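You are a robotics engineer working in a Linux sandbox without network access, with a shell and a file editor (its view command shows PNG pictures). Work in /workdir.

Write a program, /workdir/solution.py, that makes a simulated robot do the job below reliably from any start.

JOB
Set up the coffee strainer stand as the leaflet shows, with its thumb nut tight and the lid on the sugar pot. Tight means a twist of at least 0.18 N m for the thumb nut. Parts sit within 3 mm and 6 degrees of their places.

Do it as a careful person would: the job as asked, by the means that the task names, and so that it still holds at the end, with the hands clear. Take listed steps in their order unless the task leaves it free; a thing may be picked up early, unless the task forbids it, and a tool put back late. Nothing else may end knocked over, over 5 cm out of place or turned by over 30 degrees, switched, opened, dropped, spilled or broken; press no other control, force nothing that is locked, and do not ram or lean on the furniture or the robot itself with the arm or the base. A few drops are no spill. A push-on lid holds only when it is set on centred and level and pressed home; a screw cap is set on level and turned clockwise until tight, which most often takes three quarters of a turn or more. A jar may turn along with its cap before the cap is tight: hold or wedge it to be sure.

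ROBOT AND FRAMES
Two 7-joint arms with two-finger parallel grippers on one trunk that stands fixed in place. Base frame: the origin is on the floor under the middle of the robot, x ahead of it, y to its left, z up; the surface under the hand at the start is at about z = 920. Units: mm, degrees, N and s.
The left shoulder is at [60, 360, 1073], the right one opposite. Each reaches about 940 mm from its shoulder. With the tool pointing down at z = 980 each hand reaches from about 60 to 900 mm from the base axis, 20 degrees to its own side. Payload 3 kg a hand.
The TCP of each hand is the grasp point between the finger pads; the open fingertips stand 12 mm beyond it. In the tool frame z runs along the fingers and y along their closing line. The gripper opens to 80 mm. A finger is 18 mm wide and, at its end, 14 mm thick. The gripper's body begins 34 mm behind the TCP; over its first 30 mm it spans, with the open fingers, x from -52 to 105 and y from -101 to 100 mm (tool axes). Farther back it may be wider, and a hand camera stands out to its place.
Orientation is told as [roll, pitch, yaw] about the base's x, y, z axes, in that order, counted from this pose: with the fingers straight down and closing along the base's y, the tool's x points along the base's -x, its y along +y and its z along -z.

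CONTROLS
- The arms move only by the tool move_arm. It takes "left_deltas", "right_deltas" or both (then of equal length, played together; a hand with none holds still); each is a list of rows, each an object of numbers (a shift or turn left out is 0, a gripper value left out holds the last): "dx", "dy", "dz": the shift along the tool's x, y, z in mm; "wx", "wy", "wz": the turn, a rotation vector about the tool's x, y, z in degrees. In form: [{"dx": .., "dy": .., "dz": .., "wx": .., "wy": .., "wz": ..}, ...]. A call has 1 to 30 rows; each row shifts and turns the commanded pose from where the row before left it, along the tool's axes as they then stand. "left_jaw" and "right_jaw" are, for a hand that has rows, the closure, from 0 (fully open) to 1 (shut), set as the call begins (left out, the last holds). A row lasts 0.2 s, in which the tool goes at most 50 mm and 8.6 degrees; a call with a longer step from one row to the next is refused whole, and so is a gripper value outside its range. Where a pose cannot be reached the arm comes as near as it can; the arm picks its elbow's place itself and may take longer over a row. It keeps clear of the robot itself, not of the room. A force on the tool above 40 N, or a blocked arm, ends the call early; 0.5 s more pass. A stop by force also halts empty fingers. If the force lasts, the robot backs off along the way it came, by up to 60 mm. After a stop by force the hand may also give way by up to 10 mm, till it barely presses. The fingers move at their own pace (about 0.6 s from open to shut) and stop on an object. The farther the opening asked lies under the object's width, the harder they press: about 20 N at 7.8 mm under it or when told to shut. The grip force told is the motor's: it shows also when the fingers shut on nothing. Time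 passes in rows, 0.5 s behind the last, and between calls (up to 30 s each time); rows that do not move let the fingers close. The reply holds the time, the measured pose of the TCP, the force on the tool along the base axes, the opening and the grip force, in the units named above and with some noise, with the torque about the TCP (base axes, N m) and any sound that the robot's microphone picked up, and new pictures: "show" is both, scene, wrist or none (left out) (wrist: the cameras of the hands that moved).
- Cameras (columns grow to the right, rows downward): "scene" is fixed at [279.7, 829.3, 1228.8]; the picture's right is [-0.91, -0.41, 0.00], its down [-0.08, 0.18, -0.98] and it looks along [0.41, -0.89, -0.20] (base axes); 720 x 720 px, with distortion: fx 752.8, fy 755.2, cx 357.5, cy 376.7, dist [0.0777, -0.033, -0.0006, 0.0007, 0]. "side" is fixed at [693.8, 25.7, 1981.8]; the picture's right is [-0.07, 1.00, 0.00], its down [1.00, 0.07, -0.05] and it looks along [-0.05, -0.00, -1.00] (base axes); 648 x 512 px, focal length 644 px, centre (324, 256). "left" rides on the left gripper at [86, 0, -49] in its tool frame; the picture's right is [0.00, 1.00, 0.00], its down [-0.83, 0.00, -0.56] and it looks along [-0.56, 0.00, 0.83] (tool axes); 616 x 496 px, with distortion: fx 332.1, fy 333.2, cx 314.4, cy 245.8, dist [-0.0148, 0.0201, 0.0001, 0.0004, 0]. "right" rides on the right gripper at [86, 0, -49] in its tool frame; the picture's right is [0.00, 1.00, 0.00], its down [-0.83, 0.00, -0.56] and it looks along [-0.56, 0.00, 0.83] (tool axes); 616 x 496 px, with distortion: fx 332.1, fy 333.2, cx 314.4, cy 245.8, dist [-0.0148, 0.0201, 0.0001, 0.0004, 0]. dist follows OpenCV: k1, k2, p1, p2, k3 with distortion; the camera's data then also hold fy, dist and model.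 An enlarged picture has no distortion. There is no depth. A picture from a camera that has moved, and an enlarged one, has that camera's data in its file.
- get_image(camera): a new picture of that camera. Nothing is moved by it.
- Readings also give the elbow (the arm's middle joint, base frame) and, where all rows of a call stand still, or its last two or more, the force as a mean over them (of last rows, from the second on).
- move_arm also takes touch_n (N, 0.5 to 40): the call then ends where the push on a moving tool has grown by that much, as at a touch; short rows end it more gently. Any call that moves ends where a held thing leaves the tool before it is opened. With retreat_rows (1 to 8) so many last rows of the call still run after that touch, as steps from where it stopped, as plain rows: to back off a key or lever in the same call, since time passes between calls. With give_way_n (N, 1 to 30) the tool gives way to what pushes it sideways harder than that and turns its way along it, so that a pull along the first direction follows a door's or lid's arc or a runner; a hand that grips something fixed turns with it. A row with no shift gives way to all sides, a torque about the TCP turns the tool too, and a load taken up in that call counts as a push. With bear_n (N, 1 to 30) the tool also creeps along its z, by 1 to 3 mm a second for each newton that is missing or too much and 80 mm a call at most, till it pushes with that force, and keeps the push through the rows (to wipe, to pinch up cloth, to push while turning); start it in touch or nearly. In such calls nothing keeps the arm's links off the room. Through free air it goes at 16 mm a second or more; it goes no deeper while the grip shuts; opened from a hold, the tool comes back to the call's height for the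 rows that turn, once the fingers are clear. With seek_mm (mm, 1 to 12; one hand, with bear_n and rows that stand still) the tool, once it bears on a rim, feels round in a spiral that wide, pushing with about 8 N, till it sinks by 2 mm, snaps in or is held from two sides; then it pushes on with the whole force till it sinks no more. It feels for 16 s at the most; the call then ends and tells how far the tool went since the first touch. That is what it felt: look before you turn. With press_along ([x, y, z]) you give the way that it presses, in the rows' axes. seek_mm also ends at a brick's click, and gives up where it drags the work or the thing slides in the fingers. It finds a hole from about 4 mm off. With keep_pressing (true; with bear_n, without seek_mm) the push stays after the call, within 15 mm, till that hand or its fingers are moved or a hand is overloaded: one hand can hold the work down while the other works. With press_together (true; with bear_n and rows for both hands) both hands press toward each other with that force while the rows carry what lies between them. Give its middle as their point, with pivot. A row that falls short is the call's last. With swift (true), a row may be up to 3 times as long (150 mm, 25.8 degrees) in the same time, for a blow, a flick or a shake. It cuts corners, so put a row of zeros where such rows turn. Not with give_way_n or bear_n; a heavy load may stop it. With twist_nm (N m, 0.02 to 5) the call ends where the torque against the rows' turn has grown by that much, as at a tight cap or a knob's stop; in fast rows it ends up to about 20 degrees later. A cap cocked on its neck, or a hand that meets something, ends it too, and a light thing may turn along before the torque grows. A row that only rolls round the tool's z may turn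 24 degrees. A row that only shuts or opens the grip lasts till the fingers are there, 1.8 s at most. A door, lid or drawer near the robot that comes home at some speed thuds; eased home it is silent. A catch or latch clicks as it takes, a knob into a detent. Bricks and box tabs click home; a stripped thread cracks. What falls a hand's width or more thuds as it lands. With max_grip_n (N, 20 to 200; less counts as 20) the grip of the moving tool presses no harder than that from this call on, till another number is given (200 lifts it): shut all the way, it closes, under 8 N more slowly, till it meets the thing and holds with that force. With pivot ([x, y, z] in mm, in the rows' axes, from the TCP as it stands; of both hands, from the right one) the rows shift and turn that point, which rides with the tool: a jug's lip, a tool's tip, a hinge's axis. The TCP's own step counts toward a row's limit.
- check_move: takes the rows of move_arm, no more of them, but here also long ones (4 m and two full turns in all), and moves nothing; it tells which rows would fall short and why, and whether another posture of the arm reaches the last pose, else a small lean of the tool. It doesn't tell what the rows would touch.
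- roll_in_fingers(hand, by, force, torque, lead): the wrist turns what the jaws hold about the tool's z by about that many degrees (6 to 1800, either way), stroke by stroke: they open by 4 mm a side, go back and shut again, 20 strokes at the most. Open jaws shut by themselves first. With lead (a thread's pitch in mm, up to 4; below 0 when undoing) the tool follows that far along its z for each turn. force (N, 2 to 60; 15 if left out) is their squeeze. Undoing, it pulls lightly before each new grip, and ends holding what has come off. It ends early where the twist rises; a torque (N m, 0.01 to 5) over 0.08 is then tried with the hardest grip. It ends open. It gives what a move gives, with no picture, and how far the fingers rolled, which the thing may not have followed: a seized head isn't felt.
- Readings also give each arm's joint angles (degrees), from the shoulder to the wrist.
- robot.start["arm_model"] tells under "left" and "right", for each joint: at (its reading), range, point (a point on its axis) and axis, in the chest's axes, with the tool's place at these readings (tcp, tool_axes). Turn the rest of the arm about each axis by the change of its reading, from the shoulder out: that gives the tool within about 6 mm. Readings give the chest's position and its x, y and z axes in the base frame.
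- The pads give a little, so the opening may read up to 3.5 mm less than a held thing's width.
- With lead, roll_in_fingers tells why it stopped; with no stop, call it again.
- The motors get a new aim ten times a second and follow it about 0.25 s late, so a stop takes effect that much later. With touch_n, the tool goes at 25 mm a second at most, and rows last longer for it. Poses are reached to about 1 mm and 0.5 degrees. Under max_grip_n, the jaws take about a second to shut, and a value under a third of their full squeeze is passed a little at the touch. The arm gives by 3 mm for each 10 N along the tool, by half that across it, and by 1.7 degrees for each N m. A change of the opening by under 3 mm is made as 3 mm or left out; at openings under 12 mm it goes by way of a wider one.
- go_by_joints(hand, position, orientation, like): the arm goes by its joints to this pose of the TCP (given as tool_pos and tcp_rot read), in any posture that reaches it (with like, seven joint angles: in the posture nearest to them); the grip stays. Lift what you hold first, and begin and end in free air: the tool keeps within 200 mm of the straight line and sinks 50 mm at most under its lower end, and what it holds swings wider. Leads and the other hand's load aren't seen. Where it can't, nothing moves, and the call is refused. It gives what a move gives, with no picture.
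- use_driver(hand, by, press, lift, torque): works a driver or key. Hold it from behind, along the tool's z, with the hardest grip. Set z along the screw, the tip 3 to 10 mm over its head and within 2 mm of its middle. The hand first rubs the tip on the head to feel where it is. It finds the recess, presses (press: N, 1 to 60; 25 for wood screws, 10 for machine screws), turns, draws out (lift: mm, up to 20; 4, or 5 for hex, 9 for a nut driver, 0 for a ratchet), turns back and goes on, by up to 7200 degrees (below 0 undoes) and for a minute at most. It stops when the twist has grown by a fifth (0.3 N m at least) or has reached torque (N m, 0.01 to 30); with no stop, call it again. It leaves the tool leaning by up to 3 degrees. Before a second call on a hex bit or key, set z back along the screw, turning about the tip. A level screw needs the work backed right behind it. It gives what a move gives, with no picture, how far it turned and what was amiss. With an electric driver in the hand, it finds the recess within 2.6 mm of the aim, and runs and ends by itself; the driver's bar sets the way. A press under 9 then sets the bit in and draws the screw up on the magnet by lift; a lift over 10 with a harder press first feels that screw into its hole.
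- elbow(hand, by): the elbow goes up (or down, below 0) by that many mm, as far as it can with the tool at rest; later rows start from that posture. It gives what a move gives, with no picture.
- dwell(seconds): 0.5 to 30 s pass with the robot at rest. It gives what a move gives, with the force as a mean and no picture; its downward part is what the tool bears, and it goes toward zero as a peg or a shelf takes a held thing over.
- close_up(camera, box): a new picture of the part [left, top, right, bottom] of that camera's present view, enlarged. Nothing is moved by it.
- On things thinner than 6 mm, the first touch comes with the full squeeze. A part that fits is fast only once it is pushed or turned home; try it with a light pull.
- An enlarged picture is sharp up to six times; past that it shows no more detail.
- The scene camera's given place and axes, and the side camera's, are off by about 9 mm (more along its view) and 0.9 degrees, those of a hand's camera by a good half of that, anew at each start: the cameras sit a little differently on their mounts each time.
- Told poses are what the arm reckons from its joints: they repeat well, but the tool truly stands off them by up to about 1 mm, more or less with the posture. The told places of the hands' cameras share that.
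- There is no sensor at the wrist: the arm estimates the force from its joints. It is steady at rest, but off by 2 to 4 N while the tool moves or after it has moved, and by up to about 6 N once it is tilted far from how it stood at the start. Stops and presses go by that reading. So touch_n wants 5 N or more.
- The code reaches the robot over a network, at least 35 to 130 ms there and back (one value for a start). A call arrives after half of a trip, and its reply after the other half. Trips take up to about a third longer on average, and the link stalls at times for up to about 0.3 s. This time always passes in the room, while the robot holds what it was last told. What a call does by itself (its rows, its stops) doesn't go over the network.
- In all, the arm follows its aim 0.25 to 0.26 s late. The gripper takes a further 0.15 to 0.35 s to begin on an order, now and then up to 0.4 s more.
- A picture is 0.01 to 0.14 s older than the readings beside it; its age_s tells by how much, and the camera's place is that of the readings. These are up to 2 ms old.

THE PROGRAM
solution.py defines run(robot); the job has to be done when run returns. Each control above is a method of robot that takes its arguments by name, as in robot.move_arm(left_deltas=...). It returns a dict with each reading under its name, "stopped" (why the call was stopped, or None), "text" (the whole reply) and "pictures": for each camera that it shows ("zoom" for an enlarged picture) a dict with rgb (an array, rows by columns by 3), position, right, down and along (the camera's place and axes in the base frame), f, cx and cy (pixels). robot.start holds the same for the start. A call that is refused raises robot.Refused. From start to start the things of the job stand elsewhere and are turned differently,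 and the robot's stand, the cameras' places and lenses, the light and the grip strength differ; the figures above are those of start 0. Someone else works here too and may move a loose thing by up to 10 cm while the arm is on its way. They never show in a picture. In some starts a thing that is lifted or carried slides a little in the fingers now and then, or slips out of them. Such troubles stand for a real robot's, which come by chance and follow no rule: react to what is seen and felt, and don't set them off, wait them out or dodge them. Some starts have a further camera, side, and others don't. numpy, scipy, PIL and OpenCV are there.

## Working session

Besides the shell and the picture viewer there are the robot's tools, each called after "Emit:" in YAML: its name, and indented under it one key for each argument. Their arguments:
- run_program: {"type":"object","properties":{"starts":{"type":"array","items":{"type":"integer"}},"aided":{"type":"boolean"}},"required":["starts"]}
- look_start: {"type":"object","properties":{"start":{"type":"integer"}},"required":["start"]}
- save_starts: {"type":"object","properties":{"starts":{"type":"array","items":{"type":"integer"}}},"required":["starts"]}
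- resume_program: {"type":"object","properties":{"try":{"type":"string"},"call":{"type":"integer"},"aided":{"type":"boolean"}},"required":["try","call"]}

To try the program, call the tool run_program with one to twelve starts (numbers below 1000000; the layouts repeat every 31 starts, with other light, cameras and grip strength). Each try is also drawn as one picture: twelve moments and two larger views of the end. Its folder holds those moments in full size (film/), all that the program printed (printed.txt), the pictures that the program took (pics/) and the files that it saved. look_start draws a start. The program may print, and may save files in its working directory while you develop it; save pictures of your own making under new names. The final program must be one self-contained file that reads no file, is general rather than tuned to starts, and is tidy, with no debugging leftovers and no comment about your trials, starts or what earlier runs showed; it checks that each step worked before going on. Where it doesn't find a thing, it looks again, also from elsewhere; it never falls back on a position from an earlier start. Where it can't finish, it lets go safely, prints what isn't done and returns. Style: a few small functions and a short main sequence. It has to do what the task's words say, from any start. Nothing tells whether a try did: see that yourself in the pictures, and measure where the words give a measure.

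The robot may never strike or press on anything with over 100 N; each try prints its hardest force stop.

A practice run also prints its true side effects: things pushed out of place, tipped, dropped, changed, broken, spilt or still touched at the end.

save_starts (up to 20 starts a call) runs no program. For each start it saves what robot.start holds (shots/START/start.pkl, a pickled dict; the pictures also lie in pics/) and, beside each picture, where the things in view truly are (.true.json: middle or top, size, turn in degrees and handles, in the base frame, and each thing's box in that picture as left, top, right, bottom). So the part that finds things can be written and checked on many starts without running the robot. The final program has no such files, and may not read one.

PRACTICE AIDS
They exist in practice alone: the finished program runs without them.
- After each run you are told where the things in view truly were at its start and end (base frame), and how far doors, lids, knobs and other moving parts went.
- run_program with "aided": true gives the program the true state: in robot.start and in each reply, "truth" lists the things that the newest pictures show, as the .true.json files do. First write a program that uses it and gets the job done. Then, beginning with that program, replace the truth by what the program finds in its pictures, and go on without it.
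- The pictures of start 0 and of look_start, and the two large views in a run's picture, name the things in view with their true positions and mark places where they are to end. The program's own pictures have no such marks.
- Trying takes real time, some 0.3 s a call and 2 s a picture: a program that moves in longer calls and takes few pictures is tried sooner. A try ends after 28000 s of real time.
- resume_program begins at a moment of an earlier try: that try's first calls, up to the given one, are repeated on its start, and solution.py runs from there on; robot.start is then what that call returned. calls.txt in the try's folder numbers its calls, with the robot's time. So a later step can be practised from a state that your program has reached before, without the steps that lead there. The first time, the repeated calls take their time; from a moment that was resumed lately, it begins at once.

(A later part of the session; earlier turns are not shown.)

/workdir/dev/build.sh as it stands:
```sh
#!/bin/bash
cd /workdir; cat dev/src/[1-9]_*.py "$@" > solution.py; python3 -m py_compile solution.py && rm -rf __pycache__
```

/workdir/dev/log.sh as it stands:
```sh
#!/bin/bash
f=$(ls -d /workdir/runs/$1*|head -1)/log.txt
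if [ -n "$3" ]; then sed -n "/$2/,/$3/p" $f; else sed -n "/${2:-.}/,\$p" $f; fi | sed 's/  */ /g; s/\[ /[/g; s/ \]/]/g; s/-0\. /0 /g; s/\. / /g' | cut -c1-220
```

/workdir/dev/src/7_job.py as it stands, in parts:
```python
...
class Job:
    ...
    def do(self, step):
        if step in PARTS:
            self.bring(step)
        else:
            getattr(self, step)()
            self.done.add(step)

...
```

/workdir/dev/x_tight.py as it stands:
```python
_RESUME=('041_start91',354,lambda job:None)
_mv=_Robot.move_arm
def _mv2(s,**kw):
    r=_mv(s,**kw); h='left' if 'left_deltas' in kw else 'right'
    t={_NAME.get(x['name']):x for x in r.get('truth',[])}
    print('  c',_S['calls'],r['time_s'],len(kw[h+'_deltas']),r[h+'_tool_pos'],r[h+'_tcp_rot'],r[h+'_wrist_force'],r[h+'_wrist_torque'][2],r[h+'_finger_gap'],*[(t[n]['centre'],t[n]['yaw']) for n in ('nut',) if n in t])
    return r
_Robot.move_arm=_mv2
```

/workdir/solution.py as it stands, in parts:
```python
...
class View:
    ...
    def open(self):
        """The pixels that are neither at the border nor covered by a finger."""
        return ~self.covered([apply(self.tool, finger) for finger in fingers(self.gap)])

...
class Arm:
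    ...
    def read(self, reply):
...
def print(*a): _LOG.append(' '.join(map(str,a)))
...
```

```bash
cd /workdir; dev/log.sh 047_start91 | grep '^ c' | awk 'NR<10 || (NR>44 && NR<70)' | cut -c1-150; dev/log.sh 047_start91 | grep '^ c' | awk 'NR>3 && NR<130 {gsub(/[],]/,"",$7); printf "%s ",$7}'; dev/log.sh 047_start91 | grep -E 'STOP|!!'
```

```text
 c 355 683.9 5 [734.3, 59.8, 1152.8] [0.1, 0.3, -15.3] [-0.1, 0.1, -1.7] 0.1 79.7 ([733.0, 60.0, 1111.0], -46.0)
 c 356 685.1 1 [734.0, 60.0, 1153.4] [0.1, 0.3, -15.2] [-0.1, 0.3, -1.5] 0.08 40.6 ([733.0, 60.0, 1111.0], -46.0)
 c 357 687.6 9 [733.7, 60.6, 1118.8] [0.0, -0.1, -15.2] [-1.3, 0.1, -0.2] 0.06 40.6 ([733.0, 60.0, 1111.0], -46.0)
 c 358 688.8 1 [734.3, 60.3, 1118.9] [-0.1, -0.2, -15.2] [-1.4, 0.1, -0.1] 0.05 26.2 ([733.0, 60.0, 1111.0], -46.0)
 c 359 694.2 24 [734.0, 60.3, 1118.4] [0.1, 0.1, 164.8] [-0.7, -0.2, -0.3] -0.1 26.2 ([734.0, 60.0, 1110.0], 134.0)
 c 360 695.1 1 [734.3, 60.6, 1118.7] [0.0, 0.1, 164.8] [-0.3, -0.1, -0.4] -0.09 40.2 ([733.0, 60.0, 1110.0], 134.0)
 c 361 700.7 25 [734.4, 60.9, 1119.0] [0.0, -0.2, -14.8] [-0.3, -1.5, -0.7] 0.03 40.2 ([733.0, 60.0, 1110.0], 134.0)
 c 362 701.8 1 [734.5, 60.8, 1119.0] [0.0, -0.2, -14.9] [-0.4, -1.4, -0.3] 0.03 26.2 ([733.0, 61.0, 1110.0], 134.0)
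 c 363 707.3 24 [734.4, 60.4, 1118.5] [0.3, 0.2, 164.9] [0.1, -0.7, -0.6] -0.04 26.2 ([735.0, 60.0, 1110.0], -46.0)
 c 399 826.2 24 [734.2, 60.8, 1113.7] [0.3, 0.1, 165.1] [-1.6, 0.1, -0.6] 0.04 26.2 ([739.0, 59.0, 1106.0], 136.0)
 c 400 827.1 1 [734.2, 60.7, 1113.8] [-0.2, 0.3, 165.1] [-0.8, 0.5, -0.8] 0.05 40.2 ([730.0, 60.0, 1106.0], 135.0)
 c 401 832.7 25 [734.6, 60.8, 1113.6] [-0.1, -0.2, -15.1] [0.1, 0.1, -1.2] 0.04 40.2 ([730.0, 60.0, 1106.0], 135.0)
 c 402 833.9 1 [734.1, 60.5, 1113.9] [-0.1, -0.2, -15.2] [0.0, 0.4, -1.3] 0.05 26.2 ([730.0, 61.0, 1106.0], 136.0)
 c 403 839.2 24 [734.4, 61.0, 1113.3] [0.3, 0.2, 165.1] [-1.5, -1.8, -0.9] 0.05 26.2 ([738.0, 59.0, 1105.0], -44.0)
 c 404 840.2 1 [734.4, 61.0, 1113.3] [0.3, 0.2, 165.1] [-0.6, -0.9, -0.7] 0.01 40.2 ([729.0, 60.0, 1105.0], -44.0)
 c 405 845.7 25 [733.9, 60.4, 1113.4] [0.0, -0.3, -14.6] [0.7, 0.2, -0.3] -0.02 40.2 ([729.0, 60.0, 1105.0], -44.0)
 c 406 846.9 1 [734.4, 61.3, 1113.6] [0.0, -0.3, -15.2] [0.4, -0.3, 0.4] 0.02 26.2 ([729.0, 62.0, 1105.0], -44.0)
 c 407 852.2 24 [734.6, 60.4, 1113.2] [0.0, 0.1, 165.2] [-0.4, 0.2, -0.8] 0.34 26.3 ([733.0, 60.0, 1105.0], -78.0)
 c 408 853.2 1 [734.6, 60.5, 1113.2] [0.0, 0.1, 164.9] [-0.2, 0.6, -0.9] 0.09 40.2 ([733.0, 60.0, 1105.0], -77.0)
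 c 409 858.8 25 [733.8, 61.0, 1113.1] [-0.1, -0.2, -15.1] [-0.3, 0.2, 0.0] 0.19 40.2 ([733.0, 60.0, 1105.0], -77.0)
 c 410 860.1 1 [733.8, 60.7, 1113.2] [-0.1, -0.2, -15.0] [-0.6, 0.1, 0.1] 0.17 26.2 ([733.0, 60.0, 1105.0], -77.0)
 c 411 866.7 30 [733.7, 60.9, 1113.2] [0.0, 0.1, -104.5] [0.5, -1.4, -0.1] 0.22 26.2 ([734.0, 60.0, 1105.0], -79.0)
 c 412 873.2 30 [734.0, 60.6, 1113.4] [-0.1, 0.0, 165.4] [0.6, 0.0, -1.1] 0.43 26.0 ([733.0, 60.0, 1105.0], -80.0)
 c 413 874.2 1 [733.9, 60.6, 1113.4] [-0.1, 0.0, 164.9] [0.5, 0.3, -1.2] 0.15 40.0 ([733.0, 60.0, 1105.0], -80.0)
 c 414 879.8 25 [733.9, 60.6, 1113.2] [0.0, 0.0, -14.8] [1.0, -0.7, -0.7] -0.17 40.0 ([733.0, 60.0, 1105.0], -80.0)
 c 415 880.9 1 [733.8, 60.6, 1113.1] [0.0, 0.0, -14.9] [0.9, -1.0, -0.2] -0.14 26.0 ([733.0, 60.0, 1105.0], -80.0)
 c 416 887.5 30 [734.2, 61.3, 1113.0] [-0.2, 0.1, -104.5] [0.1, -0.2, -1.7] 0.2 26.0 ([734.0, 60.0, 1105.0], -82.0)
 c 417 894.0 30 [734.3, 60.4, 1113.4] [-0.1, 0.1, 165.5] [-0.2, 0.4, -1.1] 0.27 26.0 ([733.0, 60.0, 1105.0], -83.0)
 c 418 895.2 1 [734.3, 60.4, 1113.3] [-0.1, 0.1, 165.0] [-0.3, 0.6, -1.0] -0.06 40.0 ([733.0, 60.0, 1105.0], -82.0)
 c 419 900.7 25 [734.7, 61.1, 1113.5] [0.0, 0.0, -14.6] [-0.5, 1.1, -1.7] 0.15 40.0 ([733.0, 60.0, 1105.0], -82.0)
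 c 420 901.7 1 [734.3, 60.5, 1111.9] [-0.2, 0.1, -15.2] [-0.8, 1.1, -1.3] 0.11 26.2 ([733.0, 60.0, 1105.0], -82.0)
 c 421 908.3 30 [733.9, 61.4, 1112.3] [0.2, -0.1, -104.5] [-0.9, 1.0, 0.7] 0.43 26.0 ([733.0, 60.0, 1105.0], -84.0)
 c 422 914.8 30 [734.1, 60.5, 1112.5] [0.2, 0.2, 165.6] [-0.2, -1.3, -1.4] 0.28 26.0 ([733.0, 60.0, 1105.0], -85.0)
 c 423 916.0 1 [734.1, 60.6, 1112.6] [0.2, 0.2, 165.1] [-0.6, -0.6, -1.3] -0.09 40.0 ([733.0, 60.0, 1105.0], -84.0)
1118.9 1118.4 1118.7 1119.0 1119.0 1118.5 1118.3 1118.4 1118.4 1117.9 1117.9 1117.7 1117.8 1117.2 1117.2 1117.8 1117.4 1116.9 1116.9 1117.2 1117.0 1116.4 1116.5 1116.9 1116.4 1115.7 1115.7 1115.6 1115.6 1115.3 1115.4 1115.7 1115.7 1114.9 1114.9 1115.0 1114.7 1114.1 1114.0 1115.0 1114.5 1113.7 1113.8 1113.6 1113.9 1113.3 1113.3 1113.4 1113.6 1113.2 1113.2 1113.1 1113.2 1113.2 1113.4 1113.4 1113.2 1113.1 1113.0 1113.4 1113.3 1113.5 1111.9 1112.3 1112.5 1112.6 1113.1 1113.3 1113.3 1113.2 1113.2 1113.3 1113.4 1113.4 1113.3 1113.2 1113.2 1113.1 1113.1 1113.2 1113.2 1113.2 1113.2 1113.2 1113.2 1113.2 1113.2 1113.2 1113.2 1113.2 1113.2 1113.2 1113.2 1113.2 1113.2 1113.2 1113.2 1113.2 1113.2 1113.2 1113.2 1113.2 1113.2 1113.3 1113.0 1112.9 1112.6 1112.7 1113.0 1113.0 1113.0 1112.8 1112.8 1113.0 1112.3 1112.3 1112.3 1112.3 1112.4 1112.5 1112.5 1112.6 1112.9 1113.2 1113.1 1112.4  call 497 STOP ['left hand out of reach, approached as far as the arm can: row 8 (row 8: the arm is stretched; short by 10.0 mm and 0.0 degrees)'] [733.7, 61.5, 1178.6] [0.3, -0.2, 0.3] 40.6
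```

```bash
cd /workdir; echo "_RESUME=('041_start88',738,lambda job:None)" > dev/x_tight.py; dev/build.sh dev/debug.py dev/x_tight.py
```

```text
(no output)
```

Emit:
resume_program:
  try: "041_start88"
  call: 738
  aided: true

```text
start 88: the program ran to its end; ended at 1407 s after 30 calls; force stops 0; side effects: none; picture: runs/048_start88/film.png
truly, at the start (base frame, mm): soapstone base middle [718.0, 13.0, 934.0], turned -89.0 degrees; square post middle [582.0, 31.0, 931.0], turned 88.0 degrees; enamel mug middle [673.0, 376.0, 949.0], turned -51.0 degrees; sugar pot middle [558.0, -279.0, 943.0], turned 41.0 degrees; sugar pot lid middle [441.0, -65.0, 934.0], turned 64.0 degrees; ring arm middle [751.0, 238.0, 927.0], turned -163.0 degrees; coffee strainer middle [717.0, -224.0, 970.0], turned -63.0 degrees; thumb nut middle [438.0, 27.0, 928.0], turned -116.0 degrees; drip beaker middle [702.0, -194.0, 955.0], turned -103.0 degrees
truly, at the end (base frame, mm): soapstone base middle [718.0, 13.0, 934.0], turned -89.0 degrees; square post middle [764.0, 54.0, 1019.0], turned -89.0 degrees; enamel mug middle [689.0, 64.0, 972.0], turned 111.0 degrees; sugar pot middle [704.0, -48.0, 966.0], turned -33.0 degrees; sugar pot lid middle [704.0, -48.0, 996.0], turned -152.0 degrees; ring arm middle [717.0, 53.0, 1090.0], turned -89.0 degrees; coffee strainer middle [695.0, 18.0, 1076.0], turned -87.0 degrees; thumb nut middle [763.0, 54.0, 1105.0], turned 164.0 degrees

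post [0,0,0] t0 | mug [-1,0,0] t0 y0 | pot [1,0,0] t0 | lid [1,0,0] t0 | ring [0,0,0] t0 y0 | nut [0,-1,0] t0 | stra [0,1,0] t0 y2 cpu 2 s, 7 pictures
```

```bash
cd /workdir; dev/log.sh 048_start88 | grep -E 'inspect|strainer|do |STOP|aim|!!' | sed 's/ q \[.*//' | cut -c1-200
```

```text
[0 s, call 738] do straighten
 aim 4 [-0.5 -0.1 -0.8]
 aim 4 [0.3 0.3 0.1]
 v6* strainer [0.82] at [694.7 53.1 1096.7] moved [0 -0.4 -0.4 -0.4 -0.4 0.1] err [1.3 0.6 0.2] tilt 0 0
 inspect {'post': [0.8, 0.8], 'mug': [0.9, 1.0], 'pot': [0.0, 0.0], 'lid': [0.9, 0.2], 'ring arm': [0.4, 0.8], 'nut': [0.3, 1.9], 'strainer': [1.4, 1.1]} 7
```

```bash
cd /workdir; cat > dev/x_tight.py <<'E'
def _f(job):
    job.eyes.seated.remove('strainer'); job.do('strainer')
    job.eyes.seated.remove('mug')
_RESUME=('041_start88',738,_f)
E
dev/build.sh dev/debug.py dev/x_tight.py
```

```text
(no output)
```

Emit:
resume_program:
  try: "041_start88"
  call: 738
  aided: true

```text
start 88: the program ran to its end; ended at 1529 s after 82 calls; force stops 0; side effects: none; picture: runs/049_start88/film.png
truly, at the start (base frame, mm): soapstone base middle [718.0, 13.0, 934.0], turned -89.0 degrees; square post middle [582.0, 31.0, 931.0], turned 88.0 degrees; enamel mug middle [673.0, 376.0, 949.0], turned -51.0 degrees; sugar pot middle [558.0, -279.0, 943.0], turned 41.0 degrees; sugar pot lid middle [441.0, -65.0, 934.0], turned 64.0 degrees; ring arm middle [751.0, 238.0, 927.0], turned -163.0 degrees; coffee strainer middle [717.0, -224.0, 970.0], turned -63.0 degrees; thumb nut middle [438.0, 27.0, 928.0], turned -116.0 degrees; drip beaker middle [702.0, -194.0, 955.0], turned -103.0 degrees
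truly, at the end (base frame, mm): soapstone base middle [718.0, 13.0, 934.0], turned -89.0 degrees; square post middle [764.0, 54.0, 1019.0], turned -88.0 degrees; enamel mug middle [689.0, 64.0, 972.0], turned 111.0 degrees; sugar pot middle [704.0, -48.0, 966.0], turned -33.0 degrees; sugar pot lid middle [704.0, -48.0, 996.0], turned -152.0 degrees; ring arm middle [717.0, 52.0, 1090.0], turned -88.0 degrees; coffee strainer middle [693.0, 17.0, 1076.0], turned -88.0 degrees; thumb nut middle [763.0, 54.0, 1105.0], turned 164.0 degrees

[774] no grip is found for mug
post [0,0,0] t0 | mug [-1,0,0] t0 y0 | pot [1,0,0] t0 | lid [1,0,0] t0 | ring [1,0,0] t0 y1 | nut [0,-1,0] t0 | stra [1,-1,0] t0 y1 cpu 50 s, 25 pictures
```

```bash
cd /workdir; dev/log.sh 049_start88 | grep -E 'inspect|carry|do |STOP|!!' | sed 's/ q \[.*//' | cut -c1-200
```

```text
[0 s, call 738] do strainer
[0 s, call 738] carry ('strainer', 'left', 'ring arm', 0.72, [-88.0, -0.0, 31.0], [-89.0, -0.0, 32.0], [690.0, 52.0, 1095.0])
 inspect {'post': [0.6, 1.8], 'mug': [0.8, 1.0], 'pot': [0.0, 0.0], 'lid': [0.8, 0.2], 'ring arm': [0.5, 0.5], 'nut': [0.1, 1.5], 'strainer': [0.3, 0.3]} 7
[1408 s, call 774] do mug
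[1408 s, call 774] carry mug
 !! [1408 s, call 774] no grip is found for the mug
[1408 s, call 774] do recover
 inspect {'post': [0.5, 1.8], 'mug': [0.8, 1.2], 'pot': [0.0, 0.0], 'lid': [0.8, 0.1], 'ring arm': [0.5, 0.7], 'nut': [0.1, 1.6], 'strainer': [0.4, 0.5]} 7
[1482 s, call 793] do straighten
 inspect {'post': [0.7, 0.7], 'mug': [0.5, 1.3], 'pot': [0.0, 0.0], 'lid': [1.0, 0.2], 'ring arm': [0.7, 0.8], 'nut': [0.8, 2.3], 'strainer': [0.3, 0.7]} 7
```

```bash
cd /workdir; cat dev/x_tw.py | head -40; for d in runs/03[0-9]* runs/04[01]*; do t=$(grep -h '^    twist' $d/log.txt 2>/dev/null | awk '{printf "%s ",$2}'); s=$(grep -h '^    strokes' $d/log.txt 2>/dev/null | tail -1 | sed 's/  */ /g'); [ -n "$t" ] && echo "${d: -2} $t $s"; done | sort -k2 -n | head -14
```

```text
def _exp(job):
    arm=job.eyes.arms['left']; eyes=job.eyes; send=Arm.send
    def sd(s,poses,**k):
        for i in range(0,len(poses),2):
            ok=send(s,poses[i:i+2],**k); _b.print(s.corner(s.tool).round().astype(int).tolist(),np.round(s.joints).astype(int).tolist(),'' if ok else 'SHORT %.0f'%norm(step_to(s.tool,poses[i:i+2][-1])),'%.2f'%posture(s.hand,s.tool)[0])
        return True
    Arm.send=sd
    arm.look_round(arm.viewpoints(apply(eyes.scene.at['base'], np.array([-10, 0, 70])),300),3)
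    raise SystemExit
_RESUME=('031_start54',175,_exp)
52 0.098 0.058 0.043 0.305   strokes left [0. 0. 0.] (165, 180)
76 0.167 0.257   strokes left [-360. -15. 0.] (285, 120)
92 0.187 0.370   strokes left [ 0. 45. 0.] (165, 60)
97 0.206   strokes left [ 0. 35. 0.] (165, 60)
88 0.234   strokes left [ 0. 35. 0.] (165, 60)
75 0.236   strokes left [-360. -15. 0.] (270, 120)
88 0.239   strokes left [ 0. 35. 0.] (165, 60)
84 0.242   strokes left [-360. -15. 0.] (285, 120)
74 0.243   strokes left [ 0. 35. 0.] (165, 30)
48 0.253   strokes left [-360. -15. 0.] (285, 120)
89 0.255   strokes left [0. 0. 0.] (165, 180)
56 0.262   strokes left [ 0. 35. 0.] (165, 60)
59 0.275   strokes left [ 0. 25. 0.] (165, 30)
65 0.280   strokes left [0. 0. 0.] (165, 180)
```

```bash
cd /workdir; dev/build.sh; wc solution.py; awk 'length>120 {print FILENAME":"FNR": "length}' dev/src/*.py | wc -l; awk 'length>124 {print substr(FILENAME,9,1)":"FNR": "$0}' dev/src/*.py; python3 - <<'E'
import ast,re,collections
s=open('/workdir/solution.py').read(); t=ast.parse(s)
defs=set(); uses=collections.Counter()
for n in ast.walk(t):
    if isinstance(n,(ast.FunctionDef,ast.ClassDef)): defs.add(n.name)
    if isinstance(n,ast.Name): (defs.add(n.id) if isinstance(n.ctx,ast.Store) else uses.update([n.id]))
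    if isinstance(n,ast.Attribute): (defs.add(n.attr) if isinstance(n.ctx,ast.Store) else uses.update([n.attr]))
    if isinstance(n,ast.alias): defs.add(n.asname or n.name)
    if isinstance(n,ast.arg): defs.add(n.arg)
print([d for d in defs if not uses[d]])
print(sorted(((n.end_lineno-n.lineno+1,n.name) for n in ast.walk(t) if isinstance(n,ast.FunctionDef)),reverse=True)[:12], sum(isinstance(n,ast.FunctionDef) for n in ast.walk(t)))
E
```

```text
 1385  9253 73955 solution.py
47
1:175:         return unit(np.stack([carve(self.lofts, points + d) - carve(self.lofts, points - d) for d in np.eye(3) / 2], axis=1))
3:26:         self.lens = np.array([[picture['f'], 0, picture['cx']], [0, picture.get('fy', picture['f']), picture['cy']], [0, 0, 1]])
3:149:         distances = [THINGS[name].distance(apply(inv(T), points), limit) for name, T in self.at.items() if name not in without]
3:204:         scale = np.median([view.lens[0, 0] / norm(apply(T, points.mean(0)) - view.pose[:3, 3]) for view, points, _ in marks])
3:207:             snaps = [view.snap(apply(S, points), tangents @ S[:3, :3].T, width) for S, (view, points, tangents) in zip(seen, marks)]
3:216:         """Notes which way a thing's handle points. Colour decides, as one edge of a thin handle may be taken for the other."""
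3:268:         votes[votes > 1] *= (self.distance(points, 12, set(THINGS) - {'leaflet'}) >= 12) & (self.distance(points, 1, ['beaker']) > -2)
3:302:         """How well the views bear out a pose near T, and that pose. Of two that fit, the one with more edges is the likelier."""
3:312:         """Notes how a thing lies near a spot, and tells whether it is there. Rests and expected poses count a little more."""
4:23:         dip = np.arccos(((reach ** 2 + 392.8 ** 2 - 326.6 ** 2) / (2 * reach * 392.8)).clip(-1, 1))[..., None] + np.radians(12.1)
4:25:     bend, swivel = (np.degrees(np.arccos((a * b).sum(-1).clip(-1, 1))) for a, b in ((forearm, z), (np.cross(link, z), side)))
5:66:                 grips += [grip(inv(T) @ lift(rise) @ place, tilt, width + 1.5, lean(tilt) + norm(point - thing.skin.mean(0)) / 50)
5:117:     return np.where((strain < 1) & (lowest > scene.table + 3), strain ** 2 + strain ** 6 + (1 + tools[..., 2, 2]) / 2, np.inf)
5:126:     """Spots on the table, each with a cost that grows with the way there and with what stands near; the cheapest come first."""
5:142:     """The cheapest chain from place 0 to place 1, as pairs (place, hold), given the costs of holding the part at the places."""
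5:169:         for p, t, h in set(chain) - checked:  # what stands near the hand is reckoned only for chains that come into question
5:183:             return efforts(scene, hand, name, place @ grip.tool) < np.inf and leeway(scene, hand, name, place @ grip.tool, grip)
6:8:         self.load, self.hold, self.origin = None, EYE, EYE  # the part's name, its pose in the tool's frame, and where it lay
6:25:         """Goes through poses, one a row, reckoned from `start` or else from the measured pose. Tells whether it got to the end."""
6:66:             detours += [[start, a, *pulled, b, end], [start, *pulled, end], [start, a, pulled[1], end], [start, pulled[0], b, end]]
6:128:                 self.read(self.robot.go_by_joints(hand=self.hand, position=place, orientation=[0, 0, 0], like=self.easy_joints))
7:15:         free = np.array([strain < .95 and leeway(scene, hand, 'nut', tool, grip) > 0 for strain, tool in zip(strains, tools)])
7:88: OVERVIEWS = (580, 200, 0, 72), (700, 170, -160, 88)  # aim of the left camera in x and y, its yaw and slope; the right mirrors it
7:110:         return [arm.look_from(viewpoint((x, y * side, self.scene.table), 410, yaw * side, slope)) for x, y, yaw, slope in aims]
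7:129:         fit = max((scene.fit('base', scene.at['base'] @ turn, views, (10, 10, 1, .02, .02, 5) + MOUNT, 20) for turn in spins(2)),
7:153:             if name not in self.seated and (T is None or not THINGS[name].upright(T) or scene.likeness(name, T, views) < .55):
7:247: STEPS = 'survey', 'recover', 'make_room', 'post', 'mug', 'pot', 'lid', 'ring arm', 'nut', 'tighten', 'strainer', 'straighten'
['_', 'recover', 'tighten', 'straighten', '__init__', 'run', 'make_room']
[(29, 'fit'), (27, 'tumble'), (24, 'grasp'), (23, 'put'), (23, 'colour_guesses'), (21, 'first_move'), (19, 'tighten'), (18, 'straighten'), (17, 'inspect'), (17, 'calibrate'), (16, 'stroke_plan'), (16, 'route')] 146
```

```bash
cd /workdir; awk 'length>120 && length<=124 {print substr(FILENAME,9,1)":"FNR": "$0}' dev/src/*.py; cp -r dev/src dev/src_v4
```

```text
1:124:             found.append((points, np.cross((0, 0, 1), normals), points + .7 * out - .3 * up, points + .7 * up - .3 * out))
1:150:         distance = np.maximum(distance, -loft.distance(points)) if loft.cut else np.minimum(distance, loft.distance(points))
2:30:                           Loft((13, 27), 7, rims=(0,)), Loft((27, 29), (7, 5))], turns=spins(24), falls=[pose(roll=136.6)]),
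2:37:                       [Loft((0, 2), 34), Loft((-58, 0), (4, 26), rims=()), Loft((-8, 2), (21, 24.5), cut=True, rims=(1,))],
2:38:                       rest=lift(70), falls=[pose(pitch=18, roll=62), pose(pitch=18, roll=-62), pose(pitch=-10, roll=180)]),
3:74:         """For each point of a model's edge: the nearest picture edge across it, its normal, and whether there is one."""
3:131: Fit = namedtuple('Fit', 'pose share mount')  # share: how much of the model's edges the pictures bear out; nan if none shows
3:228:         return max((self.fit(name, guess, [view], UNCALIBRATED, 16) for guess in guesses), key=lambda fit: fit.share).pose
3:314:         resting = [T for rest in (thing.rest, *thing.falls) for T in colour_guesses(thing, rest, views, self.table, area)
3:317:         found = [(*self.merit(name, T, views, slack), slack, weight) for guesses, slack, weight in kinds for T in guesses]
4:15:     """For poses of the tool, with the elbow up: the strain (over 1 is too near a limit), the wrist's place and its spin."""
4:34:     near = posture(hand, tool)[2] - 45 * SIDE[hand] + np.degrees(np.arctan2(tool[1, 3] - 360 * SIDE[hand], tool[0, 3] - 60))
5:27:     return [grip(pose((0, 0, above(level, tilt)), yaw), tilt, width, lean(tilt)) for yaw, tilt in product(headings, TILTS)]
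5:128:     costs = 1.3 + norm(spots - scene.at[name][:3, 3], axis=1) / 1000 - scene.distance(spots + (0, 0, 15), 130, [name]) / 130
5:159:     costs = np.concatenate([efforts(scene, hand, name, tools) + setbacks(failed, hand, tools) / 3 for hand in SIDE], axis=2)
6:69:             if posture(self.hand, poses)[0].max() < strain and all(self.room(tool) >= min(room, margin) for tool in poses):
7:20:                 cost = 6 / (count - 1) + grip.cost + strains[span].max() ** 2 + setbacks(failed, hand, tools[span[-1]]) / 2
7:192:         """Corrects a thing's pose from views that show it; the search for its edges widens till most of them are found."""
7:215:         views = self.circle(apply(self.scene.at['base'], np.array([-10, 0, 110 if 'lid' in self.seated else 70])), 300, 3)
7:228:                     self.scene.at[name][2, 3] = self.scene.at[name][2, 3] if name == 'nut' else seat(self.scene, name)[2, 3]
```

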